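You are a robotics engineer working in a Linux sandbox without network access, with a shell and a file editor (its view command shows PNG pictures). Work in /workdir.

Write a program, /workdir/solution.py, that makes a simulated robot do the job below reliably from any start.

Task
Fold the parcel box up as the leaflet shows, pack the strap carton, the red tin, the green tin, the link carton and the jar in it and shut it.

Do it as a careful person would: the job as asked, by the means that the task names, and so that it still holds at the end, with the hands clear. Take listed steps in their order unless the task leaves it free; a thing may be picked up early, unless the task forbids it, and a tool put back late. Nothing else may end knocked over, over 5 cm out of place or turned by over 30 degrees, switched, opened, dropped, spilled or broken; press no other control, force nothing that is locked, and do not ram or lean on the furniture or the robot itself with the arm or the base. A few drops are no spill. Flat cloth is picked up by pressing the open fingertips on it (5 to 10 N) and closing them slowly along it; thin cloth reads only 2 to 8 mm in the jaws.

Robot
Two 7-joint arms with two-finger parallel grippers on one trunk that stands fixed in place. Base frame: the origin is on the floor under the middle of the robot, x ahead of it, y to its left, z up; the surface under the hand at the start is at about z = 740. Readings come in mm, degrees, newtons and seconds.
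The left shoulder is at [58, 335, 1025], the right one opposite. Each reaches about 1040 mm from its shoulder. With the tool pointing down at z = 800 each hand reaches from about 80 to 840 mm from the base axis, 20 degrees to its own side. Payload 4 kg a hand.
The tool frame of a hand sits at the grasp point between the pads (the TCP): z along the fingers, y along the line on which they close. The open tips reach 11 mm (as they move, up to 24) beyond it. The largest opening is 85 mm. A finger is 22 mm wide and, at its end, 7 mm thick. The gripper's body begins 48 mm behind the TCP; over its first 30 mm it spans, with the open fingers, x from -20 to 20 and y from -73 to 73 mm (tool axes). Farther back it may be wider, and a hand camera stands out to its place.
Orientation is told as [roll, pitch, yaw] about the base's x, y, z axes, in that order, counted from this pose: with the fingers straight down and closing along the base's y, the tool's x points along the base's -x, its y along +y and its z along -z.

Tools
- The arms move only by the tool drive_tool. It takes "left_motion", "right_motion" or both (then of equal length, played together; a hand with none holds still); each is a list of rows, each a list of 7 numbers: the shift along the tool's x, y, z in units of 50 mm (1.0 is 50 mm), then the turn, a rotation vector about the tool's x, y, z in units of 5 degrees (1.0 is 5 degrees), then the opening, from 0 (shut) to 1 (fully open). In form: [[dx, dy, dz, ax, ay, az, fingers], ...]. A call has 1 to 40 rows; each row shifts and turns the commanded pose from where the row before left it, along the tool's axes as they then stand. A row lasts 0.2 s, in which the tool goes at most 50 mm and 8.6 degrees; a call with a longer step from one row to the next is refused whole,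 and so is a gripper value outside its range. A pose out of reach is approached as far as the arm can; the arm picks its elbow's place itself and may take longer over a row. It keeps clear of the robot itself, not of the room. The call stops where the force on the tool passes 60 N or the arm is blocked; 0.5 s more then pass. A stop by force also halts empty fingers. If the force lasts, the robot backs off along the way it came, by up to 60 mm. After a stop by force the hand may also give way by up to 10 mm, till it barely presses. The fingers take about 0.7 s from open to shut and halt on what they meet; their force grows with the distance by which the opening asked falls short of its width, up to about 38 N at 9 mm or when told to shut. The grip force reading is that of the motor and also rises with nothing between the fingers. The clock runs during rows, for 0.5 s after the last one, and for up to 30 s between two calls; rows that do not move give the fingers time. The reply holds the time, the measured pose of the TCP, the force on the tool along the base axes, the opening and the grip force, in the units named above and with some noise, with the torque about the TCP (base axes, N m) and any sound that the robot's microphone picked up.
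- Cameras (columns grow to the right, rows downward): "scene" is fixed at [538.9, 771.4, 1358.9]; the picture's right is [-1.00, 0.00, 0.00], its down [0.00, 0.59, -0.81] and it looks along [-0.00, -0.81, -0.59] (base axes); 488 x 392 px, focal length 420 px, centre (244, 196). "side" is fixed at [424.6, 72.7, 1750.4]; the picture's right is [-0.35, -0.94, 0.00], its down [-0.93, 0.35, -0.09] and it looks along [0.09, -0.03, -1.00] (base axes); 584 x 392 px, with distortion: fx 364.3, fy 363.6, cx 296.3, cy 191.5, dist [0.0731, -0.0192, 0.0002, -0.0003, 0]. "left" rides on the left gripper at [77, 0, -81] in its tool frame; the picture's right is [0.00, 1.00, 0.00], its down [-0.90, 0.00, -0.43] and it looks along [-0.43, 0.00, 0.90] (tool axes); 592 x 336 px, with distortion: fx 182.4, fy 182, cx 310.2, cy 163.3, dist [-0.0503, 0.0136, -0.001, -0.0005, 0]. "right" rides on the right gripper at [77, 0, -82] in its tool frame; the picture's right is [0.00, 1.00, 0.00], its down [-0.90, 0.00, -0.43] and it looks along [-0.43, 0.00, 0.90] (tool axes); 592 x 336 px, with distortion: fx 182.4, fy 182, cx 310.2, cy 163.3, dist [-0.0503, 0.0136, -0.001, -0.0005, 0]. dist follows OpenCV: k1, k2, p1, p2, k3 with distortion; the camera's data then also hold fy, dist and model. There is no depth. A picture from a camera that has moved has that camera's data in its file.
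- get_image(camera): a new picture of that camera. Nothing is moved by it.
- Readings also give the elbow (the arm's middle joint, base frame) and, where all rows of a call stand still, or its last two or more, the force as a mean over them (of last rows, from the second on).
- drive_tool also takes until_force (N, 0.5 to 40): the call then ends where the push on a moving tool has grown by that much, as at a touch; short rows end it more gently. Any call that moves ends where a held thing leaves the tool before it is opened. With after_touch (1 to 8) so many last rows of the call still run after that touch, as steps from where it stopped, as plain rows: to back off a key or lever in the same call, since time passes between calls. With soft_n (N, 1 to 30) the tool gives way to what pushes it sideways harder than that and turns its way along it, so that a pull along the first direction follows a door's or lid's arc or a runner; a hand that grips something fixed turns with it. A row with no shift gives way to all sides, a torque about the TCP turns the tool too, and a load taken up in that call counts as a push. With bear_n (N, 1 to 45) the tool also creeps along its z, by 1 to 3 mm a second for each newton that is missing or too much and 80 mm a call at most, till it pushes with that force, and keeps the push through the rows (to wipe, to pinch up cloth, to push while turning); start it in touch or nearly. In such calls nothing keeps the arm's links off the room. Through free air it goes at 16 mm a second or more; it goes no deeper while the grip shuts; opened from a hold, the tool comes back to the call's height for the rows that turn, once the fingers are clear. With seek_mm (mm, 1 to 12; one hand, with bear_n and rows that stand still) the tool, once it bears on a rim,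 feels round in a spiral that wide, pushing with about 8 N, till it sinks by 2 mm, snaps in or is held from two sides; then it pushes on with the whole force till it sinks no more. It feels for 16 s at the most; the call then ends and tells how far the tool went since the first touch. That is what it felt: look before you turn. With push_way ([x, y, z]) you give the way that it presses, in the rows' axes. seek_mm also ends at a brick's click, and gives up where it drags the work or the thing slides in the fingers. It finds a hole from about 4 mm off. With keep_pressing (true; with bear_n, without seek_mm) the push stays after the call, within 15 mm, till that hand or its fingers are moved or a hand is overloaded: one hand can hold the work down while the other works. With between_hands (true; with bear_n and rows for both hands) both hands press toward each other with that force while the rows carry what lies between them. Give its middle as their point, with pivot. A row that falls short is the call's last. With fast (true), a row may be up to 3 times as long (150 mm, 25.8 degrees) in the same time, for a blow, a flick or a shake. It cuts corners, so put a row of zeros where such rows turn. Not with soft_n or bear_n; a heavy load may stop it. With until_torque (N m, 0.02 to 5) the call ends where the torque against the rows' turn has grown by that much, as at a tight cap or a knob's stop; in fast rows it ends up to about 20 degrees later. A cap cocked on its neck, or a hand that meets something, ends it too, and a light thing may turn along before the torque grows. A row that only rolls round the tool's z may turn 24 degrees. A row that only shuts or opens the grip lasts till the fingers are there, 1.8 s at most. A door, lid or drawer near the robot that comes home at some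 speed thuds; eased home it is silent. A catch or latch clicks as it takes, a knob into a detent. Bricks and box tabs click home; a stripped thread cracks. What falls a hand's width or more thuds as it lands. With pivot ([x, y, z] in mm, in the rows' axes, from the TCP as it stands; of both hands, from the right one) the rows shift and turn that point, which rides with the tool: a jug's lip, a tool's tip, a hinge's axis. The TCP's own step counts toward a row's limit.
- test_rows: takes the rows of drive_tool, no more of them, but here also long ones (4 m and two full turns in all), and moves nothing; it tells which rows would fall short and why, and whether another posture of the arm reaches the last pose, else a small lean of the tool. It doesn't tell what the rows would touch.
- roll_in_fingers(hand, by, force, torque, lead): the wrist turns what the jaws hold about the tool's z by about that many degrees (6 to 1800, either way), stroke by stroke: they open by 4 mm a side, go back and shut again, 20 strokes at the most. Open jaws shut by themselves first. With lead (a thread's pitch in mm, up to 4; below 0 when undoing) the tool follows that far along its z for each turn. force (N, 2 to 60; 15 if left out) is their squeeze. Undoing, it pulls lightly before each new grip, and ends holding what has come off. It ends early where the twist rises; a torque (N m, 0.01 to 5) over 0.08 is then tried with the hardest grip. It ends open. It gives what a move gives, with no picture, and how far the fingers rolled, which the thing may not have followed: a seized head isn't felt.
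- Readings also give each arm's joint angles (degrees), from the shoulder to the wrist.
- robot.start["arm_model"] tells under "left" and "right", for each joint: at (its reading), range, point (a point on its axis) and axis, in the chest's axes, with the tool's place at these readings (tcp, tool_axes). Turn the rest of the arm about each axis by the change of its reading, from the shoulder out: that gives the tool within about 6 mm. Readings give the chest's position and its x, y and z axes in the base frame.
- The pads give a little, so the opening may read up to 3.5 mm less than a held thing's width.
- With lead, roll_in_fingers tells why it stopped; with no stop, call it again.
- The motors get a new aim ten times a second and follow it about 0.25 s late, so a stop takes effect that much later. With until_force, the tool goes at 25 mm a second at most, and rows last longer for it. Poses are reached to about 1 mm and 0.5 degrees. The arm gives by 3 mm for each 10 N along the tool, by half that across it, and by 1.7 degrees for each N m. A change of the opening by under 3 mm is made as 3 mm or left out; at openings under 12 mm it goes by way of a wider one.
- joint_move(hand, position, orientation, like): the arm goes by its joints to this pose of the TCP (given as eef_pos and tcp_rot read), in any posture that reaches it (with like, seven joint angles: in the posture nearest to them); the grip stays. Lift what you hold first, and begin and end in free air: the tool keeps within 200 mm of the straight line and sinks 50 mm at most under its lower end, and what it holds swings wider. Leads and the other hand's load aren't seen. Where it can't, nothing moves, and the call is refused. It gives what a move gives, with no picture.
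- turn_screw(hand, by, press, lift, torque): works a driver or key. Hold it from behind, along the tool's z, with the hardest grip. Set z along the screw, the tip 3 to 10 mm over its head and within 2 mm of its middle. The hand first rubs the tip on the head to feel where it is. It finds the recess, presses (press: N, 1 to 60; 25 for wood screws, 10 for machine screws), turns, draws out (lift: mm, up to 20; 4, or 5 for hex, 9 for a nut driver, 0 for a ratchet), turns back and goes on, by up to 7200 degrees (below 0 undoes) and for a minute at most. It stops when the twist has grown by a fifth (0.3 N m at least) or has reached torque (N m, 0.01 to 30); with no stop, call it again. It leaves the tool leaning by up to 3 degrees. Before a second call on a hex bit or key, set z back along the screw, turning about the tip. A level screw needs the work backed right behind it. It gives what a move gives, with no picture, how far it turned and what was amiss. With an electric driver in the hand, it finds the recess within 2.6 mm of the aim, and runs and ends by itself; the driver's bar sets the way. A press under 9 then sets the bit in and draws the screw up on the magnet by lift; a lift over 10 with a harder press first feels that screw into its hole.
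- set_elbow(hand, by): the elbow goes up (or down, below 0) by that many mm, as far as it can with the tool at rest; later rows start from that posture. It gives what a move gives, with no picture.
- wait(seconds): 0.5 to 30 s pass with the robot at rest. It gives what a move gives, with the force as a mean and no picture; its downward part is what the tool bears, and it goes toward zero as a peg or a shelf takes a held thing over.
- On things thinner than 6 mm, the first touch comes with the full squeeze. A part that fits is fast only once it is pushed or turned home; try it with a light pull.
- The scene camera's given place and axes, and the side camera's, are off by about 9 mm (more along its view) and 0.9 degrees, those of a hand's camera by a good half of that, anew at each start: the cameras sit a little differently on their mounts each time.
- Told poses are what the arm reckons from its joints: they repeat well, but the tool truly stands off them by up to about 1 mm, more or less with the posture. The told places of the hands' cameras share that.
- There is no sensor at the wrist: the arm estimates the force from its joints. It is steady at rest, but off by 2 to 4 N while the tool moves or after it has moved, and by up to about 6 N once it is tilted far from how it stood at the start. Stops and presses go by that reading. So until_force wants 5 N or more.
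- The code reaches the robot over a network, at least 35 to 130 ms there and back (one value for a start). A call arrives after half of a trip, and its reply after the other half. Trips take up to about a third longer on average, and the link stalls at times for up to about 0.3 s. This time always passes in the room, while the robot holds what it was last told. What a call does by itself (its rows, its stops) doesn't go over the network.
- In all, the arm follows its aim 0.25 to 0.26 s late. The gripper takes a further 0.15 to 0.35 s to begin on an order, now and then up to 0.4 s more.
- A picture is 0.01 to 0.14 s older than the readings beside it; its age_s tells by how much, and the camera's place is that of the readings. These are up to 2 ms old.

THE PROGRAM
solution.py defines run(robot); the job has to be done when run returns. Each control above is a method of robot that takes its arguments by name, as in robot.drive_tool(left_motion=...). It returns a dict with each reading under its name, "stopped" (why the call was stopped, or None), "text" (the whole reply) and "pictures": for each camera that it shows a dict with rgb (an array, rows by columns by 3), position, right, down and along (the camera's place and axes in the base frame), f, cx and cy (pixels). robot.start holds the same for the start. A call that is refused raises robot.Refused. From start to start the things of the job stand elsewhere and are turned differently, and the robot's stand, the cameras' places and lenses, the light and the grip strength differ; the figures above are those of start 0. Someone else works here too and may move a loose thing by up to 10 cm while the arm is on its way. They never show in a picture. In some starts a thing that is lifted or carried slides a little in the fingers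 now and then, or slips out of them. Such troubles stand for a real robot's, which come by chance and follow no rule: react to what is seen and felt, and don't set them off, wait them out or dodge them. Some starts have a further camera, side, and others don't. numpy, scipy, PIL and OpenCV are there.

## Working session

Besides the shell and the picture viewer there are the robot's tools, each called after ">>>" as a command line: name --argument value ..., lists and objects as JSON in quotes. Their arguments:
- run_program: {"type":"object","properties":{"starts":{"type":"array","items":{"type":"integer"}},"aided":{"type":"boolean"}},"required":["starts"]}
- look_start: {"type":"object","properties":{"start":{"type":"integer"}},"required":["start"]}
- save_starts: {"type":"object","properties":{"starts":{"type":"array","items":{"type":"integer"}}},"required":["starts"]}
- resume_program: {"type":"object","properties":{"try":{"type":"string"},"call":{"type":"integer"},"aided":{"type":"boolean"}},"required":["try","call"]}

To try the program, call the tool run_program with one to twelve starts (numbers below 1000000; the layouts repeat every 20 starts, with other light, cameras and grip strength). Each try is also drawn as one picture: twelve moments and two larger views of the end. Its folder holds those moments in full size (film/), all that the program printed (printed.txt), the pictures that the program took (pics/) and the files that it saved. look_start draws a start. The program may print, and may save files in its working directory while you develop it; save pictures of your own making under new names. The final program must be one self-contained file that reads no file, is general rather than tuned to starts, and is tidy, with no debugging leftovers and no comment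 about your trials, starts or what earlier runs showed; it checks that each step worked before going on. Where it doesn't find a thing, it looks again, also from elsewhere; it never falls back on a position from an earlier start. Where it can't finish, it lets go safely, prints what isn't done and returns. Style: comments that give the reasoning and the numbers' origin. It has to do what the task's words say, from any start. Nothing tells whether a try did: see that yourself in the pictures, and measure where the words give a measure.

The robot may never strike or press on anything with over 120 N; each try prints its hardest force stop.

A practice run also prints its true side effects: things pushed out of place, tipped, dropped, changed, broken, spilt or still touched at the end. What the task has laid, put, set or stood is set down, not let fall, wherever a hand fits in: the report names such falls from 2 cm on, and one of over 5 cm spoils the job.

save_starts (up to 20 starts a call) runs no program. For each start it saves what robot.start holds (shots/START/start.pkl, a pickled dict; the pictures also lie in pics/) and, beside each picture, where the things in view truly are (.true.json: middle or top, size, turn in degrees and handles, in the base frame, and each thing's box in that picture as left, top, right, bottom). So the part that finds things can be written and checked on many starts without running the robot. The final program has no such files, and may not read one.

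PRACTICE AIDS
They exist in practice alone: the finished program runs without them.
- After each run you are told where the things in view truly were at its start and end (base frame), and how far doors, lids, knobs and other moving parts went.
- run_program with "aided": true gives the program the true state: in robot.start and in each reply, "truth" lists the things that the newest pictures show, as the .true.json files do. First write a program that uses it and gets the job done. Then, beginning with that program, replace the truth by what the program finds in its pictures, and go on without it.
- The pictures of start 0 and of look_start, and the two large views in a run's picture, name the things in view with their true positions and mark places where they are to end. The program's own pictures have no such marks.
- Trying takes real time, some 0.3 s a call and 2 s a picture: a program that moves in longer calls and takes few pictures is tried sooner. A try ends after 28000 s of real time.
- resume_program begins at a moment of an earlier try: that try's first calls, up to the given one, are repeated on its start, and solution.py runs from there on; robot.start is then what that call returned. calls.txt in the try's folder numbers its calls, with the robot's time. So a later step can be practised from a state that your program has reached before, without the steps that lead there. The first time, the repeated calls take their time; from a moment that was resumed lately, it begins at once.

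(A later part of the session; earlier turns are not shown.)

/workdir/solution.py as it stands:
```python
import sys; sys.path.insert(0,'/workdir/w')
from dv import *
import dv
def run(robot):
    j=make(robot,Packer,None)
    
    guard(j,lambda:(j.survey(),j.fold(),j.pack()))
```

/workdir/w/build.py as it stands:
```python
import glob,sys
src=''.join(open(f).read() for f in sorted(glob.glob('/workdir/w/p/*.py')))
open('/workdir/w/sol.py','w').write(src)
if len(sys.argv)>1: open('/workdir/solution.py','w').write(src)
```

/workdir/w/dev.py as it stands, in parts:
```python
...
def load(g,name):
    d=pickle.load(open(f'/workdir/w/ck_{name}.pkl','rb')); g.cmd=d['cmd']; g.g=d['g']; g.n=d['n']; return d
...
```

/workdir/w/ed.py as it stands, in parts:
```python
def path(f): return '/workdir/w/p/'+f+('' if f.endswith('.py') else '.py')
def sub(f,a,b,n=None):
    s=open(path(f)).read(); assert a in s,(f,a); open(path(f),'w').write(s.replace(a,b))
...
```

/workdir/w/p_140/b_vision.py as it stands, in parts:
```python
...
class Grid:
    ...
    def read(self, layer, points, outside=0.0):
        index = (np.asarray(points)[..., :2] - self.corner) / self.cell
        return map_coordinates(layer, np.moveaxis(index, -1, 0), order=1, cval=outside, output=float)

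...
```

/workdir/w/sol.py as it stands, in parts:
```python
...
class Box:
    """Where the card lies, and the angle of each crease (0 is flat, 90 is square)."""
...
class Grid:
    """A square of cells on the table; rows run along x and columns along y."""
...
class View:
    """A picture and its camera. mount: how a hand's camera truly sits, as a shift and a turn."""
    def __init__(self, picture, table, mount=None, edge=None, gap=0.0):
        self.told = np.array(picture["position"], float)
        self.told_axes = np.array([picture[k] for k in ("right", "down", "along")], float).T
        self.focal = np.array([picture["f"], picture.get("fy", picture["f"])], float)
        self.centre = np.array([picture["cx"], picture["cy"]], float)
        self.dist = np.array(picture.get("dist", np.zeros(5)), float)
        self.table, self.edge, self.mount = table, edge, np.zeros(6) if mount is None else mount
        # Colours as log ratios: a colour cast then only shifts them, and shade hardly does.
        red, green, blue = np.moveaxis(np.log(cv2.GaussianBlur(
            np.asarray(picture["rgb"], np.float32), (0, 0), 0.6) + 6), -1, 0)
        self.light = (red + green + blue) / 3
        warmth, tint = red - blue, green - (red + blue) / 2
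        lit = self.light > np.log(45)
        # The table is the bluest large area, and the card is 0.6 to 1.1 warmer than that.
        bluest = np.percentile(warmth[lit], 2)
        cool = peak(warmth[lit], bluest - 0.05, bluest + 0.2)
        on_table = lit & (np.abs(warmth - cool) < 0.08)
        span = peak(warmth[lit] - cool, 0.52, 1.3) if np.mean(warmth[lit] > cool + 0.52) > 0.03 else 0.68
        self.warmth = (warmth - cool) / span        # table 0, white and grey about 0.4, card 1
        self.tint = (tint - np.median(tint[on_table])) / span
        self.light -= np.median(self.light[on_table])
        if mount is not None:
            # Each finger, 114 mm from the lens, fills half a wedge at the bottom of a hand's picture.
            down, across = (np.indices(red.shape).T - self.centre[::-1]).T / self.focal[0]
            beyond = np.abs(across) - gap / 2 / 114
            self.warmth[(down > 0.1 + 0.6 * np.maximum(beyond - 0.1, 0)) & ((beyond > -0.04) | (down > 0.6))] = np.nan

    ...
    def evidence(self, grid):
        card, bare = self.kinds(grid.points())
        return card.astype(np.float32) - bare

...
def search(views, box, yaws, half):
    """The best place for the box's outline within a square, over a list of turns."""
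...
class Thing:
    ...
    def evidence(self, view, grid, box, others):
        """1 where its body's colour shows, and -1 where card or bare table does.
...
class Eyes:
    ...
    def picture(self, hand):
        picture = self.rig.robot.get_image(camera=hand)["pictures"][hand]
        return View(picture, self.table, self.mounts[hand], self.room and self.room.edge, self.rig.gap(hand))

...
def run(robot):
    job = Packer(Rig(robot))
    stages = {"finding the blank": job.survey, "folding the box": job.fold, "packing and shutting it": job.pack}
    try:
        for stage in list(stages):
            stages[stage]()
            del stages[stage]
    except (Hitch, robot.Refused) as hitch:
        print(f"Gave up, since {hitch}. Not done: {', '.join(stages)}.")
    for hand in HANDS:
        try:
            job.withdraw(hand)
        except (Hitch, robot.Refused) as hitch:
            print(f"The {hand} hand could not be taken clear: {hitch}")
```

```bash
cd /workdir/w; cat ed.py | head -30; python3 - <<'E'
from ed import *
sub('b_vision','''        # Colours as log ratios: a colour cast then only shifts them, and shade hardly does.
        red, green, blue = np.moveaxis(np.log(cv2.GaussianBlur(
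            np.asarray(picture["rgb"], np.float32), (0, 0), 0.6) + 6), -1, 0)
''','''        rgb = np.asarray(picture["rgb"], np.float32) + 1
        gain = max(1.0, 65 / float(np.median(rgb)))  # a dark picture is turned up, and its grain smoothed
        # Colours as log ratios: a colour cast then only shifts them, and shade hardly does.
        red, green, blue = np.moveaxis(np.log(cv2.GaussianBlur(gain * rgb, (0, 0), 0.6 * gain ** 0.5) + 5), -1, 0)
''')
sub('f_pack','''    except (Hitch, robot.Refused) as hitch:
        print(f"Gave up, since {hitch}. Not done: {', '.join(stages)}.")
''','''    except Exception as trouble:                     # whatever it was, the hands must still come clear
        print(f"Gave up: {trouble}. Not done: {', '.join(stages)}.")
''')
E
python3 build.py; python3 - <<'E'
import json,numpy as np,sys
from PIL import Image
sys.path.insert(0,'/workdir/w')
import sol
from sol import *
V={}
for c in ('scene','side','left','right'):
    p=json.load(open(f'/workdir/runs/140_start88/pics/000_{c}.json')); p['rgb']=np.asarray(Image.open(f'/workdir/runs/140_start88/pics/000_{c}.png').convert('RGB'))
    V[c]=View(p,740.)
    b=search([V[c]],Box((520,0,740),0),np.arange(0,360,5),300); print(c,b.origin,b.yaw)
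b=search(list(V.values()),Box((520,0,740),0),np.arange(0,360,5),300); print(b.origin,b.yaw)
b=search([V[c] for c in ('scene','left','right')],Box((520,0,740),0),np.arange(0,360,5),300); print(b.origin,b.yaw)
for val in (0,255):
    p['rgb']=np.full_like(p['rgb'],val); v=View(p,740.); print(val,np.unique(v.evidence(Grid((520,0,740),300,4.0))))
E
```

```text
def path(f): return '/workdir/w/p/'+f+('' if f.endswith('.py') else '.py')
def sub(f,a,b,n=None):
    s=open(path(f)).read(); assert a in s,(f,a); open(path(f),'w').write(s.replace(a,b))
def block(f,a,z,new):
    s=open(path(f)).read(); i=s.index(a); j=s.index(z,i+1) if z else len(s); open(path(f),'w').write(s[:i]+new+s[j:])
scene [424. -96. 740.] 305.0
side [428. -92. 740.] 305.0
left [412. -92. 740.] 305.0
right [ 412. -104.  740.] 305.0
[420. -96. 740.] 305.0
[416. -96. 740.] 305.0
0 [-1.  0.]
255 [-1.  0.]
```

```bash
cd /workdir/w; cat build.py; python3 build.py x; cd ..; awk 'length>120' solution.py; wc -l solution.py; python3 - <<'E'
import ast,re,collections
s=open('/workdir/solution.py').read()
t=ast.parse(s)
names=collections.Counter(re.findall(r'[A-Za-z_]\w*',s))
for n in ast.walk(t):
    if isinstance(n,(ast.FunctionDef,ast.ClassDef)) and names[n.name]<2: print('unused def',n.name)
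    if isinstance(n,ast.Name) and isinstance(n.ctx,ast.Store) and names[n.id]<2: print('unused var',n.id)
    if isinstance(n,ast.Attribute) and isinstance(n.ctx,ast.Store) and names[n.attr]<2: print('unused attr',n.attr)
    if isinstance(n,ast.FunctionDef):
        used={m.id for m in ast.walk(n) if isinstance(m,ast.Name) and isinstance(m.ctx,ast.Load)}
        for a in n.args.args:
            if a.arg not in used and a.arg!='self': print('unused arg',n.name,a.arg)
        for m in ast.walk(n):
            if isinstance(m,ast.Name) and isinstance(m.ctx,ast.Store) and m.id not in used and m.id!='_': print('unused local',n.name,m.id)
E
grep -n -i -E 'trial|start [0-9]|run [0-9]|debug|truth|open\(|pickle|print\(' solution.py; cat w/lq; cat w/lp; cat w/lg
```

```text
import glob,sys
src=''.join(open(f).read() for f in sorted(glob.glob('/workdir/w/p/*.py')))
open('/workdir/w/sol.py','w').write(src)
if len(sys.argv)>1: open('/workdir/solution.py','w').write(src)
1884 solution.py
unused arg shading stamp
unused arg evidence box
unused arg shading rim
unused arg shading middle
unused arg fold_ears number
unused arg raise_back number
unused arg tip_box number
unused arg shut number
1005:                print(f"{what}: {hitch}")
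1879:        print(f"Gave up: {trouble}. Not done: {', '.join(stages)}.")
1884:            print(f"The {hand} hand could not be taken clear: {hitch}")
#!/bin/bash
# short logs of run N: only trouble, with the step it belongs to
for d in $(ls -d /workdir/runs/$1*); do echo "== $d"; python3 - $d <<'F'
import sys,re
step=None;last=''
for l in open(sys.argv[1]+'/log.txt').read().split('\n'):
    if l.startswith('STEP'): step=l; continue
    if 'held thing left the tool' in l and step and 'packing' not in step: continue
    if 'hardest press' in l and 'leant' not in l and 'stopped' not in l: continue
    if 'as far as the arm can: row 1' in l and 'stopped' not in l or 'changed by as much as was asked' in l or 'heard: click' in l: continue
    bad=any(k in l for k in('HITCH','RETRY','FAILED','TXT','END'))
    m=re.search(r'share ([\d.]+) box .* err \[\s*(\S+)\s+(\S+)\s*\] (\S+)',l)
    if m and 'packing' not in (step or '') and (float(m[1])<0.85 or max(abs(float(m[2])),abs(float(m[3])))>3 or abs(float(m[4]))>1.5): bad=True
    m=re.search(r'inbox \S+ (\w+) off \[\s*(\S+)\s+(\S+)\s*\]',l)
    if m and (m[1]!='True' or max(abs(float(m[2])),abs(float(m[3])))>4): bad=True
    if bad:
        if step and 'END' not in l: print(step); step=None
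        if 'RETRY' in l and last: print(last[:150])
        print(re.sub(r'File "/workdir/w/sol.py", ','',l)[:260]); last=''
    elif l.strip(): last=l
F
done
#!/bin/bash
d=$(ls -d /workdir/runs/[01]* | tail -1); date; grep -v "^  pic[0-9]* n\|^  measure\|^  plan\|out of reach\|as much as was asked\|RETRY\|HITCH dropped" $d/log.txt | sed 's/\[.File.*//' | cut -c1-170; grep -v "dropped$" $d/printed.txt | tail -8
#!/bin/bash
# last n logs
for d in $(ls -d /workdir/runs/* | tail -${1:-1}); do echo "== $d"; grep -v "held thing left the tool\|changed by as much as was asked" $d/log.txt; done
```

>>> run_program --starts '[92,93,94,95,96,97,98,99,100,101,122,103]'

```text
start 92: the program ran to its end; ended at 1365 s after 581 calls; force stops 0; side effects: none; picture: runs/141_start92/film.png
truly, at the start (base frame, mm): parcel box middle [468.0, -69.0, 741.0], turned -103.0 degrees; strap carton middle [521.0, 269.0, 749.0], turned -131.0 degrees; parcel box inside top [470.0, -69.0, 743.0], turned -103.0 degrees; red tin middle [356.0, 176.0, 752.0], turned 164.0 degrees; green tin middle [452.0, -285.0, 752.0], turned -26.0 degrees; link carton middle [545.0, -327.0, 749.0], turned 117.0 degrees; jar middle [733.0, -258.0, 754.0], turned 27.0 degrees; parcel box right back ear middle [526.0, -214.0, 741.0], turned to 0.0 degrees (shut 90.0, open 0.0); parcel box right lid wing middle [615.0, -225.0, 741.0], turned to 0.0 degrees (shut 90.0, open 0.0); parcel box right side middle [439.0, -193.0, 741.0], turned to 0.0 degrees (shut 90.0, open 0.0); parcel box left front ear middle [407.0, 77.0, 741.0], turned to -0.0 degrees (shut 90.0, open 0.0); parcel box left side middle [498.0, 56.0, 741.0], turned to 0.0 degrees (shut 90.0, open 0.0); parcel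 box left back ear middle [585.0, 35.0, 741.0], turned to 0.0 degrees (shut 90.0, open 0.0); parcel box front wall middle [380.0, -48.0, 741.0], turned to -0.0 degrees (shut 90.0, open 0.0); parcel box wall top middle [356.0, -42.0, 741.0], turned to -0.0 degrees (shut 90.0, open 0.0); parcel box right front ear middle [348.0, -172.0, 741.0], turned to -0.0 degrees (shut 90.0, open 0.0)
truly, at the end (base frame, mm): parcel box middle [414.0, 9.0, 741.0], turned -90.0 degrees; strap carton middle [391.0, 49.0, 752.0], turned 90.0 degrees; parcel box inside top [415.0, 9.0, 743.0], turned -90.0 degrees; red tin middle [439.0, 58.0, 755.0], turned -167.0 degrees; green tin middle [437.0, -43.0, 755.0], turned -27.0 degrees; link carton middle [383.0, -44.0, 752.0], turned 180.0 degrees; jar middle [446.0, 6.0, 757.0], turned 147.0 degrees; buckle strap middle [383.0, 463.0, 759.0], turned -90.0 degrees; tail strap middle [427.0, 461.0, 759.0], turned -90.0 degrees; strap rest middle [405.0, 460.0, 748.0], turned -90.0 degrees; sanding block middle [410.0, 590.0, 751.0], turned -10.0 degrees; dish middle [530.0, 425.0, 747.0], turned -90.0 degrees; deep steel case middle [522.0, 650.0, 768.0], turned -90.0 degrees; parcel box left side middle [414.0, 115.0, 763.0], turned to 89.9 degrees (shut 90.0, open 0.0); parcel box left lid wing middle [419.0, 109.0, 765.0], turned to 93.6 degrees (shut 90.0, open 0.0); watch leaflet middle [703.0, 630.0, 873.0], turned -90.0 degrees
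truly, parts that move: parcel box right back ear turns from 90 (shut) to 0 (open) degrees: 0 at the start, -44.6 to 144.7 on the way, 89.3 at the end; parcel box right lid wing turns from 90 (shut) to 0 (open) degrees: 0 at the start, 0 to 159.6 on the way, 92.7 at the end; parcel box right side turns from 90 (shut) to 0 (open) degrees: 0 at the start, 0 to 150.7 on the way, 89.7 at the end; parcel box left front ear turns from 90 (shut) to 0 (open) degrees: -0 at the start, -27.9 to 143.7 on the way, 89.5 at the end; parcel box left side turns from 90 (shut) to 0 (open) degrees: 0 at the start, 0 to 146.4 on the way, 89.9 at the end; parcel box left back ear turns from 90 (shut) to 0 (open) degrees: 0 at the start, -27.9 to 142.8 on the way, 89.4 at the end; parcel box front wall turns from 90 (shut) to 0 (open) degrees: -0 at the start, -0.1 to 90.8 on the way, 89.3 at the end; parcel box wall top turns from 90 (shut) to 0 (open) degrees: -0 at the start, -0 to 98.9 on the way, 89.5 at the end

start 93: the program ran to its end; ended at 1257 s after 528 calls; force stops 0; side effects: none; picture: runs/141_start93/film.png
truly, at the start (base frame, mm): parcel box middle [447.0, 91.0, 741.0], turned -106.0 degrees; strap carton middle [429.0, 341.0, 749.0], turned 60.0 degrees; parcel box inside top [449.0, 91.0, 743.0], turned -106.0 degrees; red tin middle [657.0, 237.0, 752.0], turned -70.0 degrees; green tin middle [421.0, -152.0, 752.0], turned 57.0 degrees; link carton middle [337.0, -172.0, 749.0], turned -34.0 degrees; jar middle [465.0, -226.0, 754.0], turned 37.0 degrees; parcel box left side middle [483.0, 215.0, 741.0], turned to 0.0 degrees (shut 90.0, open 0.0); parcel box left front ear middle [393.0, 240.0, 741.0], turned to -0.0 degrees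 (shut 90.0, open 0.0); parcel box right back ear middle [498.0, -56.0, 741.0], turned to 0.0 degrees (shut 90.0, open 0.0); parcel box left back ear middle [569.0, 189.0, 741.0], turned to 0.0 degrees (shut 90.0, open 0.0); parcel box right lid wing middle [586.0, -72.0, 741.0], turned to 0.0 degrees (shut 90.0, open 0.0); parcel box right side middle [411.0, -32.0, 741.0], turned to 0.0 degrees (shut 90.0, open 0.0); parcel box front wall middle [360.0, 117.0, 741.0], turned to -0.0 degrees (shut 90.0, open 0.0); parcel box wall top middle [336.0, 124.0, 741.0], turned to -0.0 degrees (shut 90.0, open 0.0); dish middle [480.0, 475.0, 747.0], turned -90.0 degrees
truly, at the end (base frame, mm): parcel box middle [420.0, 13.0, 741.0], turned -87.0 degrees; strap carton middle [395.0, 51.0, 752.0], turned -86.0 degrees; parcel box inside top [421.0, 13.0, 743.0], turned -87.0 degrees; red tin middle [441.0, 64.0, 755.0], turned -52.0 degrees; green tin middle [449.0, -36.0, 755.0], turned 0.0 degrees; link carton middle [397.0, -41.0, 752.0], turned 3.0 degrees; jar middle [452.0, 14.0, 757.0], turned 116.0 degrees; tail strap middle [377.0, 511.0, 759.0], turned -90.0 degrees; buckle strap middle [333.0, 513.0, 759.0], turned -90.0 degrees; strap rest middle [355.0, 510.0, 748.0], turned -90.0 degrees; dish middle [480.0, 475.0, 747.0], turned -90.0 degrees; sanding block middle [360.0, 640.0, 751.0], turned -10.0 degrees; deep steel case middle [472.0, 700.0, 768.0], turned -90.0 degrees; parcel box left side middle [413.0, 120.0, 763.0], turned to 89.6 degrees (shut 90.0, open 0.0); watch leaflet middle [654.0, 680.0, 873.0], turned -90.0 degrees; parcel box left lid wing middle [419.0, 115.0, 766.0], turned to 92.6 degrees (shut 90.0, open 0.0)
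truly, parts that move: parcel box left side turns from 90 (shut) to 0 (open) degrees: 0 at the start, 0 to 148.4 on the way, 89.6 at the end; parcel box left front ear turns from 90 (shut) to 0 (open) degrees: -0 at the start, -35.6 to 141.3 on the way, 89.5 at the end; parcel box right back ear turns from 90 (shut) to 0 (open) degrees: 0 at the start, -27.9 to 145.2 on the way, 89.3 at the end; parcel box left back ear turns from 90 (shut) to 0 (open) degrees: 0 at the start, -35.5 to 141.8 on the way, 89.3 at the end; parcel box right lid wing turns from 90 (shut) to 0 (open) degrees: 0 at the start, 0 to 158 on the way, 91.8 at the end; parcel box right side turns from 90 (shut) to 0 (open) degrees: 0 at the start, 0 to 146.4 on the way, 89.6 at the end; parcel box front wall turns from 90 (shut) to 0 (open) degrees: -0 at the start, -0.1 to 90.9 on the way, 89.3 at the end; parcel box wall top turns from 90 (shut) to 0 (open) degrees: -0 at the start, -0 to 99 on the way, 89.3 at the end

start 94: the program ran to its end; ended at 1277 s after 545 calls; force stops 0; side effects: none; picture: runs/141_start94/film.png
truly, at the start (base frame, mm): parcel box middle [450.0, 6.0, 741.0], turned -77.0 degrees; strap carton middle [335.0, 326.0, 749.0], turned 93.0 degrees; parcel box inside top [452.0, 7.0, 743.0], turned -77.0 degrees; red tin middle [504.0, 238.0, 752.0], turned -92.0 degrees; green tin middle [542.0, -335.0, 752.0], turned -51.0 degrees; link carton middle [437.0, -252.0, 749.0], turned -9.0 degrees; jar middle [436.0, -362.0, 754.0], turned -96.0 degrees; parcel box left back ear middle [510.0, 151.0, 741.0], turned to 0.0 degrees (shut 90.0, open 0.0); parcel box left lid wing middle [599.0, 161.0, 741.0], turned to 0.0 degrees (shut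 90.0, open 0.0); parcel box left side middle [422.0, 131.0, 741.0], turned to 0.0 degrees (shut 90.0, open 0.0); parcel box back wall middle [539.0, 26.0, 741.0], turned to -0.0 degrees (shut 90.0, open 0.0); parcel box lid middle [622.0, 45.0, 741.0], turned to -0.0 degrees (shut 90.0, open 0.0); parcel box left front ear middle [331.0, 111.0, 741.0], turned to -0.0 degrees (shut 90.0, open 0.0); parcel box lid flap middle [701.0, 63.0, 741.0], turned to 0.0 degrees (shut 90.0, open 0.0); parcel box front wall middle [361.0, -14.0, 741.0], turned to -0.0 degrees (shut 90.0, open 0.0); parcel box wall top middle [337.0, -19.0, 741.0], turned to -0.0 degrees (shut 90.0, open 0.0)
truly, at the end (base frame, mm): parcel box middle [420.0, 11.0, 741.0], turned -92.0 degrees; strap carton middle [398.0, 51.0, 752.0], turned 88.0 degrees; parcel box inside top [421.0, 11.0, 743.0], turned -92.0 degrees; red tin middle [447.0, 60.0, 755.0], turned -79.0 degrees; green tin middle [441.0, -41.0, 755.0], turned -53.0 degrees; link carton middle [387.0, -39.0, 752.0], turned -2.0 degrees; jar middle [452.0, 7.0, 757.0], turned -8.0 degrees; tail strap middle [377.0, 461.0, 759.0], turned -90.0 degrees; buckle strap middle [333.0, 463.0, 759.0], turned -90.0 degrees; strap rest middle [355.0, 460.0, 748.0], turned -90.0 degrees; dish middle [480.0, 425.0, 747.0], turned -90.0 degrees; sanding block middle [360.0, 590.0, 751.0], turned -10.0 degrees; deep steel case middle [472.0, 650.0, 768.0], turned -90.0 degrees; watch leaflet middle [653.0, 630.0, 873.0], turned -90.0 degrees; parcel box left side middle [422.0, 118.0, 763.0], turned to 89.9 degrees (shut 90.0, open 0.0); parcel box left lid wing middle [427.0, 112.0, 765.0], turned to 92.7 degrees (shut 90.0, open 0.0)
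truly, parts that move: parcel box left back ear turns from 90 (shut) to 0 (open) degrees: 0 at the start, -28.5 to 143.6 on the way, 89.3 at the end; parcel box left lid wing turns from 90 (shut) to 0 (open) degrees: 0 at the start, 0 to 159.2 on the way, 92.7 at the end; parcel box left side turns from 90 (shut) to 0 (open) degrees: 0 at the start, 0 to 146.7 on the way, 89.9 at the end; parcel box back wall turns from 90 (shut) to 0 (open) degrees: -0 at the start, -0.1 to 90.6 on the way, 87.3 at the end; parcel box lid turns from 90 (shut) to 0 (open) degrees: -0 at the start, -0.3 to 95.4 on the way, 95.4 at the end; parcel box left front ear turns from 90 (shut) to 0 (open) degrees: -0 at the start, -28.5 to 143.5 on the way, 89.5 at the end; parcel box lid flap turns from 90 (shut) to 0 (open) degrees: 0 at the start, 0 to 117 on the way, 84.1 at the end; parcel box front wall turns from 90 (shut) to 0 (open) degrees: -0 at the start, -0.1 to 90.9 on the way, 89.3 at the end

start 95: the program ran to its end; ended at 696 s after 278 calls; force stops 0; side effects: none; picture: runs/141_start95/film.png
truly, at the start (base frame, mm): parcel box middle [437.0, 57.0, 741.0], turned -95.0 degrees; strap carton middle [599.0, 278.0, 749.0], turned -159.0 degrees; parcel box inside top [439.0, 56.0, 743.0], turned -95.0 degrees; red tin middle [541.0, 365.0, 752.0], turned 39.0 degrees; green tin middle [501.0, -251.0, 752.0], turned 13.0 degrees; link carton middle [364.0, -200.0, 749.0], turned -8.0 degrees; jar middle [454.0, -135.0, 754.0], turned 7.0 degrees; parcel box right back ear middle [515.0, -79.0, 741.0], turned to 0.0 degrees (shut 90.0, open 0.0); parcel box left back ear middle [539.0, 175.0, 741.0], turned to 0.0 degrees (shut 90.0,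 open 0.0); parcel box left side middle [450.0, 184.0, 741.0], turned to 0.0 degrees (shut 90.0, open 0.0); dish middle [480.0, 475.0, 747.0], turned -90.0 degrees; parcel box right lid wing middle [604.0, -78.0, 741.0], turned to 0.0 degrees (shut 90.0, open 0.0); parcel box right side middle [425.0, -71.0, 741.0], turned to 0.0 degrees (shut 90.0, open 0.0); parcel box left lid wing middle [627.0, 157.0, 741.0], turned to 0.0 degrees (shut 90.0, open 0.0); parcel box left front ear middle [357.0, 193.0, 741.0], turned to -0.0 degrees (shut 90.0, open 0.0); tail strap middle [377.0, 511.0, 759.0], turned -90.0 degrees
truly, at the end (base frame, mm): parcel box middle [417.0, 17.0, 741.0], turned -88.0 degrees; strap carton middle [599.0, 278.0, 749.0], turned -159.0 degrees; parcel box inside top [419.0, 17.0, 743.0], turned -88.0 degrees; red tin middle [541.0, 365.0, 752.0], turned 39.0 degrees; green tin middle [501.0, -251.0, 752.0], turned 13.0 degrees; link carton middle [364.0, -200.0, 749.0], turned -8.0 degrees; jar middle [454.0, -135.0, 754.0], turned 7.0 degrees; parcel box lid flap middle [620.0, 23.0, 874.0], turned to 1.4 degrees (shut 90.0, open 0.0); parcel box lid middle [563.0, 21.0, 817.0], turned to 0.3 degrees (shut 90.0, open 0.0); parcel box right lid wing middle [568.0, -97.0, 819.0], turned to 0.1 degrees (shut 90.0, open 0.0); parcel box left lid wing middle [561.0, 139.0, 819.0], turned to 0.0 degrees (shut 90.0, open 0.0); parcel box right back ear middle [488.0, -64.0, 763.0], turned to 85.4 degrees (shut 90.0, open 0.0); parcel box wall top middle [351.0, 14.0, 785.0], turned to 90.5 degrees (shut 90.0, open 0.0); parcel box back wall middle [502.0, 19.0, 757.0], turned to 44.4 degrees (shut 90.0, open 0.0); parcel box right side middle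 [421.0, -90.0, 763.0], turned to 89.2 degrees (shut 90.0, open 0.0); parcel box left back ear middle [482.0, 101.0, 763.0], turned to 86.2 degrees (shut 90.0, open 0.0)
truly, parts that move: parcel box right back ear turns from 90 (shut) to 0 (open) degrees: 0 at the start, -34.7 to 144.2 on the way, 85.4 at the end; parcel box left back ear turns from 90 (shut) to 0 (open) degrees: 0 at the start, -39.3 to 144 on the way, 86.2 at the end; parcel box left side turns from 90 (shut) to 0 (open) degrees: 0 at the start, 0 to 149.3 on the way, 90 at the end; parcel box right lid wing turns from 90 (shut) to 0 (open) degrees: 0 at the start, 0 to 0.1 on the way, 0.1 at the end; parcel box right side turns from 90 (shut) to 0 (open) degrees: 0 at the start, 0 to 148.2 on the way, 89.2 at the end; parcel box left lid wing turns from 90 (shut) to 0 (open) degrees: 0 at the start, 0 to 0 on the way, 0 at the end; parcel box left front ear turns from 90 (shut) to 0 (open) degrees: -0 at the start, -39.4 to 141.8 on the way, 89.5 at the end; parcel box back wall turns from 90 (shut) to 0 (open) degrees: -0 at the start, -0.1 to 90.6 on the way, 44.4 at the end
raising the back wall: a pose is out of reach
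raising the back wall: a pose is out of reach
raising the back wall: a pose is out of reach
raising the back wall: a pose is out of reach
raising the back wall: a pose is out of reach
raising the back wall: a pose is out of reach
Gave up: raising the back wall did not work. Not done: folding the box, packing and shutting it.
The left hand could not be taken clear: a pose is out of reach

start 96: the program ran to its end; ended at 1271 s after 535 calls; force stops 0; side effects: none; picture: runs/141_start96/film.png
truly, at the start (base frame, mm): parcel box middle [396.0, -111.0, 741.0], turned -93.0 degrees; strap carton middle [593.0, 120.0, 749.0], turned -16.0 degrees; parcel box inside top [398.0, -111.0, 743.0], turned -93.0 degrees; red tin middle [323.0, 144.0, 752.0], turned -86.0 degrees; green tin middle [393.0, -338.0, 752.0], turned 118.0 degrees; link carton middle [450.0, -463.0, 749.0], turned -152.0 degrees; jar middle [320.0, -365.0, 754.0], turned -18.0 degrees; parcel box left side middle [402.0, 17.0, 741.0], turned to 0.0 degrees (shut 90.0, open 0.0); parcel box left front ear middle [309.0, 21.0, 741.0], turned to -0.0 degrees (shut 90.0, open 0.0); parcel box left back ear middle [492.0, 13.0, 741.0], turned to 0.0 degrees (shut 90.0, open 0.0); parcel box front wall middle [306.0, -107.0, 741.0], turned to -0.0 degrees (shut 90.0, open 0.0); parcel box wall top middle [281.0, -106.0, 741.0], turned to -0.0 degrees (shut 90.0, open 0.0); parcel box inner wall middle [256.0, -105.0, 741.0], turned to -0.0 degrees (shut 90.0, open 0.0); parcel box back wall middle [487.0, -115.0, 741.0], turned to -0.0 degrees (shut 90.0, open 0.0); parcel box left lid wing middle [580.0, -1.0, 741.0], turned to 0.0 degrees (shut 90.0, open 0.0); parcel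 box lid middle [572.0, -119.0, 741.0], turned to -0.0 degrees (shut 90.0, open 0.0)
truly, at the end (base frame, mm): parcel box middle [416.0, -75.0, 741.0], turned -94.0 degrees; strap carton middle [394.0, -31.0, 752.0], turned -94.0 degrees; parcel box inside top [417.0, -75.0, 743.0], turned -94.0 degrees; red tin middle [446.0, -27.0, 755.0], turned -60.0 degrees; green tin middle [436.0, -125.0, 755.0], turned 113.0 degrees; link carton middle [383.0, -123.0, 752.0], turned 176.0 degrees; jar middle [449.0, -75.0, 757.0], turned 68.0 degrees; tail strap middle [377.0, 361.0, 759.0], turned -90.0 degrees; sanding block middle [360.0, 490.0, 751.0], turned -10.0 degrees; buckle strap middle [333.0, 363.0, 759.0], turned -90.0 degrees; strap rest middle [355.0, 360.0, 748.0], turned -90.0 degrees; deep steel case middle [472.0, 550.0, 768.0], turned -90.0 degrees; dish middle [480.0, 325.0, 747.0], turned -90.0 degrees; watch leaflet middle [653.0, 530.0, 873.0], turned -90.0 degrees; parcel box right side middle [408.0, -181.0, 763.0], turned to 90.3 degrees (shut 90.0, open 0.0); dial movement middle [408.0, 700.0, 760.0], turned -160.0 degrees
truly, parts that move: parcel box left side turns from 90 (shut) to 0 (open) degrees: 0 at the start, 0 to 147.1 on the way, 89.7 at the end; parcel box left front ear turns from 90 (shut) to 0 (open) degrees: -0 at the start, -30.1 to 142.6 on the way, 89.5 at the end; parcel box left back ear turns from 90 (shut) to 0 (open) degrees: 0 at the start, -30 to 143.2 on the way, 89.3 at the end; parcel box front wall turns from 90 (shut) to 0 (open) degrees: -0 at the start, -0.1 to 90.8 on the way, 89.3 at the end; parcel box wall top turns from 90 (shut) to 0 (open) degrees: -0 at the start, -0 to 98.8 on the way, 89.4 at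 the end; parcel box inner wall turns from 90 (shut) to 0 (open) degrees: -0 at the start, -0 to 109.3 on the way, 89.6 at the end; parcel box back wall turns from 90 (shut) to 0 (open) degrees: -0 at the start, -0.1 to 90.6 on the way, 50.3 at the end; parcel box left lid wing turns from 90 (shut) to 0 (open) degrees: 0 at the start, 0 to 156.8 on the way, 91 at the end

start 97: the program ran to its end; ended at 1264 s after 532 calls; force stops 0; side effects: none; picture: runs/141_start97/film.png
truly, at the start (base frame, mm): parcel box middle [428.0, 11.0, 741.0], turned -94.0 degrees; strap carton middle [389.0, 269.0, 749.0], turned -45.0 degrees; parcel box inside top [430.0, 11.0, 743.0], turned -94.0 degrees; red tin middle [250.0, 263.0, 752.0], turned -135.0 degrees; green tin middle [291.0, -189.0, 752.0], turned 27.0 degrees; link carton middle [473.0, -269.0, 749.0], turned -44.0 degrees; jar middle [443.0, -204.0, 754.0], turned -139.0 degrees; parcel box left back ear middle [526.0, 133.0, 741.0], turned to 0.0 degrees (shut 90.0, open 0.0); parcel box left side middle [436.0, 139.0, 741.0], turned to 0.0 degrees (shut 90.0, open 0.0); parcel box left lid wing middle [614.0, 117.0, 741.0], turned to 0.0 degrees (shut 90.0, open 0.0); parcel box left front ear middle [344.0, 144.0, 741.0], turned to -0.0 degrees (shut 90.0, open 0.0); parcel box back wall middle [519.0, 5.0, 741.0], turned to -0.0 degrees (shut 90.0, open 0.0); parcel box lid middle [604.0, -1.0, 741.0], turned to -0.0 degrees (shut 90.0, open 0.0); parcel box right back ear middle [510.0, -123.0, 741.0], turned to 0.0 degrees (shut 90.0, open 0.0); parcel box right side middle [420.0, -117.0, 741.0], turned to 0.0 degrees (shut 90.0, open 0.0); parcel box front wall middle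 [337.0, 17.0, 741.0], turned to -0.0 degrees (shut 90.0, open 0.0)
truly, at the end (base frame, mm): parcel box middle [421.0, 4.0, 741.0], turned -89.0 degrees; strap carton middle [397.0, 43.0, 752.0], turned -89.0 degrees; parcel box inside top [423.0, 4.0, 743.0], turned -89.0 degrees; red tin middle [446.0, 55.0, 755.0], turned 136.0 degrees; green tin middle [446.0, -45.0, 755.0], turned -2.0 degrees; link carton middle [395.0, -47.0, 752.0], turned 0.0 degrees; jar middle [454.0, 5.0, 757.0], turned -49.0 degrees; tail strap middle [327.0, 511.0, 759.0], turned -90.0 degrees; dish middle [430.0, 475.0, 747.0], turned -90.0 degrees; buckle strap middle [283.0, 513.0, 759.0], turned -90.0 degrees; strap rest middle [305.0, 510.0, 748.0], turned -90.0 degrees; sanding block middle [310.0, 640.0, 751.0], turned -10.0 degrees; deep steel case middle [422.0, 700.0, 768.0], turned -90.0 degrees; watch leaflet middle [603.0, 680.0, 873.0], turned -90.0 degrees; parcel box left side middle [419.0, 111.0, 763.0], turned to 89.6 degrees (shut 90.0, open 0.0); parcel box left lid wing middle [424.0, 105.0, 766.0], turned to 93.2 degrees (shut 90.0, open 0.0)
truly, parts that move: parcel box left back ear turns from 90 (shut) to 0 (open) degrees: 0 at the start, -33.5 to 142.9 on the way, 89.3 at the end; parcel box left side turns from 90 (shut) to 0 (open) degrees: 0 at the start, 0 to 147.9 on the way, 89.6 at the end; parcel box left lid wing turns from 90 (shut) to 0 (open) degrees: 0 at the start, 0 to 159.8 on the way, 93.2 at the end; parcel box left front ear turns from 90 (shut) to 0 (open) degrees: -0 at the start, -33.6 to 143.3 on the way, 89.5 at the end; parcel box back wall turns from 90 (shut) to 0 (open) degrees: -0 at the start, -0.1 to 90.6 on the way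, 87.2 at the end; parcel box lid turns from 90 (shut) to 0 (open) degrees: -0 at the start, -0.5 to 94.7 on the way, 94.7 at the end; parcel box right back ear turns from 90 (shut) to 0 (open) degrees: 0 at the start, -49.7 to 142.7 on the way, 89.3 at the end; parcel box right side turns from 90 (shut) to 0 (open) degrees: 0 at the start, 0 to 152.1 on the way, 89.7 at the end

start 98: the program ran to its end; ended at 1369 s after 585 calls; force stops 0; side effects: none; picture: runs/141_start98/film.png
truly, at the start (base frame, mm): parcel box middle [413.0, 12.0, 741.0], turned -94.0 degrees; strap carton middle [520.0, 236.0, 749.0], turned 150.0 degrees; parcel box inside top [415.0, 12.0, 743.0], turned -94.0 degrees; red tin middle [411.0, 252.0, 752.0], turned 150.0 degrees; green tin middle [400.0, -180.0, 752.0], turned -93.0 degrees; link carton middle [390.0, -287.0, 749.0], turned -56.0 degrees; jar middle [548.0, -195.0, 754.0], turned 113.0 degrees; parcel box left back ear middle [513.0, 132.0, 741.0], turned to 0.0 degrees (shut 90.0, open 0.0); parcel box left lid wing middle [601.0, 116.0, 741.0], turned to 0.0 degrees (shut 90.0, open 0.0); parcel box left side middle [423.0, 140.0, 741.0], turned to 0.0 degrees (shut 90.0, open 0.0); parcel box back wall middle [504.0, 5.0, 741.0], turned to -0.0 degrees (shut 90.0, open 0.0); parcel box right back ear middle [493.0, -123.0, 741.0], turned to 0.0 degrees (shut 90.0, open 0.0); parcel box lid middle [589.0, -2.0, 741.0], turned to -0.0 degrees (shut 90.0, open 0.0); parcel box right lid wing middle [583.0, -120.0, 741.0], turned to 0.0 degrees (shut 90.0, open 0.0); parcel box left front ear middle [331.0, 147.0, 741.0], turned to -0.0 degrees (shut 90.0, open 0.0); parcel box right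 side middle [404.0, -116.0, 741.0], turned to 0.0 degrees (shut 90.0, open 0.0)
truly, at the end (base frame, mm): parcel box middle [425.0, -11.0, 741.0], turned -92.0 degrees; strap carton middle [403.0, 28.0, 752.0], turned 88.0 degrees; parcel box inside top [427.0, -11.0, 743.0], turned -92.0 degrees; red tin middle [452.0, 38.0, 755.0], turned 156.0 degrees; green tin middle [448.0, -61.0, 755.0], turned -125.0 degrees; link carton middle [394.0, -61.0, 752.0], turned -2.0 degrees; jar middle [458.0, -13.0, 757.0], turned -114.0 degrees; tail strap middle [377.0, 511.0, 759.0], turned -90.0 degrees; buckle strap middle [333.0, 513.0, 759.0], turned -90.0 degrees; strap rest middle [355.0, 510.0, 748.0], turned -90.0 degrees; dish middle [480.0, 475.0, 747.0], turned -90.0 degrees; sanding block middle [360.0, 640.0, 751.0], turned -10.0 degrees; deep steel case middle [472.0, 700.0, 768.0], turned -90.0 degrees; watch leaflet middle [653.0, 680.0, 873.0], turned -90.0 degrees; parcel box right side middle [422.0, -117.0, 763.0], turned to 89.9 degrees (shut 90.0, open 0.0); parcel box right lid wing middle [427.0, -112.0, 765.0], turned to 92.8 degrees (shut 90.0, open 0.0)
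truly, parts that move: parcel box left back ear turns from 90 (shut) to 0 (open) degrees: 0 at the start, -30.6 to 143.2 on the way, 89.3 at the end; parcel box left lid wing turns from 90 (shut) to 0 (open) degrees: 0 at the start, 0 to 158.8 on the way, 92.2 at the end; parcel box left side turns from 90 (shut) to 0 (open) degrees: 0 at the start, 0 to 147.2 on the way, 89.7 at the end; parcel box back wall turns from 90 (shut) to 0 (open) degrees: -0 at the start, -0.1 to 90.6 on the way, 50.3 at the end; parcel box right back ear turns from 90 (shut) to 0 (open) degrees: 0 at the start, -51.3 to 144.2 on the way, 89.3 at the end; parcel box lid turns from 90 (shut) to 0 (open) degrees: -0 at the start, -0.4 to 95.4 on the way, 95.4 at the end; parcel box right lid wing turns from 90 (shut) to 0 (open) degrees: 0 at the start, 0 to 159.4 on the way, 92.8 at the end; parcel box left front ear turns from 90 (shut) to 0 (open) degrees: -0 at the start, -30.6 to 142.5 on the way, 89.5 at the end
packing the red tin: stopped in row 6 (left hand): the held thing left the tool; the commanded pose is now the measured one

start 99: the program ran to its end; ended at 1580 s after 711 calls; force stops 0; side effects: post right side is still touched; pb polish is still touched; picture: runs/141_start99/film.png
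truly, at the start (base frame, mm): parcel box middle [435.0, -126.0, 741.0], turned -79.0 degrees; strap carton middle [691.0, 123.0, 749.0], turned 96.0 degrees; parcel box inside top [437.0, -125.0, 743.0], turned -79.0 degrees; red tin middle [548.0, 149.0, 752.0], turned 99.0 degrees; green tin middle [593.0, -340.0, 752.0], turned 118.0 degrees; link carton middle [448.0, -445.0, 749.0], turned -126.0 degrees; jar middle [512.0, -373.0, 754.0], turned 35.0 degrees; parcel box left side middle [412.0, 0.0, 741.0], turned to 0.0 degrees (shut 90.0, open 0.0); parcel box left front ear middle [320.0, -17.0, 741.0], turned to -0.0 degrees (shut 90.0, open 0.0); parcel box left back ear middle [500.0, 17.0, 741.0], turned to 0.0 degrees (shut 90.0, open 0.0); parcel box front wall middle [346.0, -142.0, 741.0], turned to -0.0 degrees (shut 90.0, open 0.0); parcel box wall top middle [322.0, -147.0, 741.0], turned to -0.0 degrees (shut 90.0, open 0.0); parcel box inner wall middle [298.0, -152.0, 741.0], turned to -0.0 degrees (shut 90.0, open 0.0); parcel box right side middle [459.0, -252.0, 741.0], turned to 0.0 degrees (shut 90.0, open 0.0); parcel box back wall middle [524.0, -109.0, 741.0], turned to -0.0 degrees (shut 90.0, open 0.0); parcel box right front ear middle [368.0, -269.0, 741.0], turned to -0.0 degrees (shut 90.0, open 0.0)
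truly, at the end (base frame, mm): parcel box middle [400.0, 563.0, 952.0], turned -90.0 degrees; strap carton middle [379.0, 605.0, 963.0], turned 90.0 degrees; red tin middle [424.0, 613.0, 964.0], turned 115.0 degrees; green tin middle [426.0, 512.0, 967.0], turned 118.0 degrees; link carton middle [374.0, 511.0, 965.0], turned 180.0 degrees; jar middle [380.0, 439.0, 967.0], turned -34.0 degrees; parcel box right side middle [400.0, 457.0, 977.0], turned to 89.0 degrees (shut 90.0, open 0.0); parcel box right front ear middle [334.0, 484.0, 978.0], turned to 89.5 degrees (shut 90.0, open 0.0); parcel box right back ear middle [468.0, 481.0, 975.0], turned to 84.8 degrees (shut 90.0, open 0.0); parcel box inner wall middle [338.0, 564.0, 976.0], turned to 88.8 degrees (shut 90.0, open 0.0); parcel box wall top middle [334.0, 564.0, 997.0], turned to 90.2 degrees (shut 90.0, open 0.0); parcel box front wall middle [331.0, 564.0, 975.0], turned to 89.3 degrees (shut 90.0, open 0.0); parcel box back wall middle [485.0, 563.0, 965.0], turned to 42.0 degrees (shut 90.0, open 0.0); parcel box right lid wing middle [542.0, 464.0, 1038.0], turned to 93.3 degrees (shut 90.0, open 0.0); parcel box left front ear middle [334.0, 643.0, 973.0], turned to 89.5 degrees (shut 90.0, open 0.0); parcel box lid middle [550.0, 565.0, 1021.0], turned to -0.3 degrees (shut 90.0, open 0.0)
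truly, parts that move: parcel box left side turns from 90 (shut) to 0 (open) degrees: 0 at the start, 0 to 152.5 on the way, 89.8 at the end; parcel box left front ear turns from 90 (shut) to 0 (open) degrees: -0 at the start, -51.4 to 142.8 on the way, 89.5 at the end; parcel box left back ear turns from 90 (shut) to 0 (open) degrees: 0 at the start, -51.3 to 147 on the way, 85.8 at the end; parcel box front wall turns from 90 (shut) to 0 (open) degrees: -0 at the start, -0 to 90.7 on the way, 89.3 at the end; parcel box wall top turns from 90 (shut) to 0 (open) degrees: -0 at the start, -0 to 98.9 on the way, 90.2 at the end; parcel box inner wall turns from 90 (shut) to 0 (open) degrees: -0 at the start, -0.7 to 108.6 on the way, 88.8 at the end; parcel box right side turns from 90 (shut) to 0 (open) degrees: 0 at the start, 0 to 149.5 on the way, 89 at the end; parcel box back wall turns from 90 (shut) to 0 (open) degrees: -0 at the start, -0 to 90.6 on the way, 42 at the end
packing the jar: stopped in row 9 (right hand): the held thing left the tool; the commanded pose is now the measured one
packing the jar: the box was not found
packing the jar: a pose is out of reach
packing the jar: the box was not found
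packing the jar: the box was not found
packing the jar: the box was not found
packing the jar: the box was not found
packing the jar: the box was not found
packing the jar: the box was not found
packing the jar: the box was not found
packing the jar: the box was not found
packing the jar: the box was not found
Gave up: packing the jar did not work. Not done: packing and shutting it.

start 100: the program ran to its end; ended at 1430 s after 582 calls; force stops 0; side effects: none; picture: runs/141_start100/film.png
truly, at the start (base frame, mm): parcel box middle [448.0, 89.0, 741.0], turned -124.0 degrees; strap carton middle [559.0, 292.0, 749.0], turned -64.0 degrees; parcel box inside top [449.0, 88.0, 743.0], turned -124.0 degrees; red tin middle [723.0, 312.0, 752.0], turned -42.0 degrees; green tin middle [434.0, -157.0, 752.0], turned 77.0 degrees; link carton middle [637.0, -208.0, 749.0], turned -95.0 degrees; jar middle [735.0, -154.0, 754.0], turned 5.0 degrees; parcel box left side middle [521.0, 194.0, 741.0], turned to 0.0 degrees (shut 90.0, open 0.0); parcel box left front ear middle [444.0, 247.0, 741.0], turned to -0.0 degrees (shut 90.0, open 0.0); parcel box right lid wing middle [529.0, -110.0, 741.0], turned to 0.0 degrees (shut 90.0, open 0.0); parcel box left back ear middle [595.0, 143.0, 741.0], turned to 0.0 degrees (shut 90.0, open 0.0); parcel box right back ear middle [450.0, -68.0, 741.0], turned to 0.0 degrees (shut 90.0, open 0.0); parcel box front wall middle [373.0, 140.0, 741.0], turned to -0.0 degrees (shut 90.0, open 0.0); parcel box wall top middle [353.0, 154.0, 741.0], turned to -0.0 degrees (shut 90.0, open 0.0); parcel box inner wall middle [333.0, 168.0, 741.0], turned to -0.0 degrees (shut 90.0, open 0.0); dish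 middle [530.0, 475.0, 747.0], turned -90.0 degrees
truly, at the end (base frame, mm): parcel box middle [417.0, 13.0, 741.0], turned -87.0 degrees; strap carton middle [392.0, 50.0, 752.0], turned -87.0 degrees; parcel box inside top [418.0, 13.0, 743.0], turned -87.0 degrees; red tin middle [439.0, 62.0, 755.0], turned -6.0 degrees; green tin middle [443.0, -36.0, 755.0], turned 20.0 degrees; link carton middle [388.0, -39.0, 752.0], turned -177.0 degrees; jar middle [449.0, 15.0, 757.0], turned 108.0 degrees; buckle strap middle [383.0, 513.0, 759.0], turned -90.0 degrees; tail strap middle [427.0, 511.0, 759.0], turned -90.0 degrees; strap rest middle [405.0, 510.0, 748.0], turned -90.0 degrees; dish middle [530.0, 475.0, 747.0], turned -90.0 degrees; sanding block middle [410.0, 640.0, 751.0], turned -10.0 degrees; deep steel case middle [522.0, 700.0, 768.0], turned -90.0 degrees; parcel box left side middle [411.0, 120.0, 763.0], turned to 89.6 degrees (shut 90.0, open 0.0); parcel box left lid wing middle [417.0, 115.0, 766.0], turned to 92.3 degrees (shut 90.0, open 0.0); parcel box right side middle [422.0, -93.0, 763.0], turned to 89.7 degrees (shut 90.0, open 0.0)
truly, parts that move: parcel box left side turns from 90 (shut) to 0 (open) degrees: 0 at the start, 0 to 146.7 on the way, 89.6 at the end; parcel box left front ear turns from 90 (shut) to 0 (open) degrees: -0 at the start, -28.4 to 141.6 on the way, 89.5 at the end; parcel box right lid wing turns from 90 (shut) to 0 (open) degrees: 0 at the start, 0 to 157.4 on the way, 92.1 at the end; parcel box left back ear turns from 90 (shut) to 0 (open) degrees: 0 at the start, -28.3 to 141.3 on the way, 89.3 at the end; parcel box right back ear turns from 90 (shut) to 0 (open) degrees: 0 at the start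, -27.9 to 143.2 on the way, 89.3 at the end; parcel box front wall turns from 90 (shut) to 0 (open) degrees: -0 at the start, -0.1 to 91.2 on the way, 89.3 at the end; parcel box wall top turns from 90 (shut) to 0 (open) degrees: -0 at the start, -0 to 98.6 on the way, 89.5 at the end; parcel box inner wall turns from 90 (shut) to 0 (open) degrees: -0 at the start, -0 to 108.7 on the way, 89.6 at the end
packing the red tin: stopped in row 9 (left hand): the held thing left the tool; the commanded pose is now the measured one

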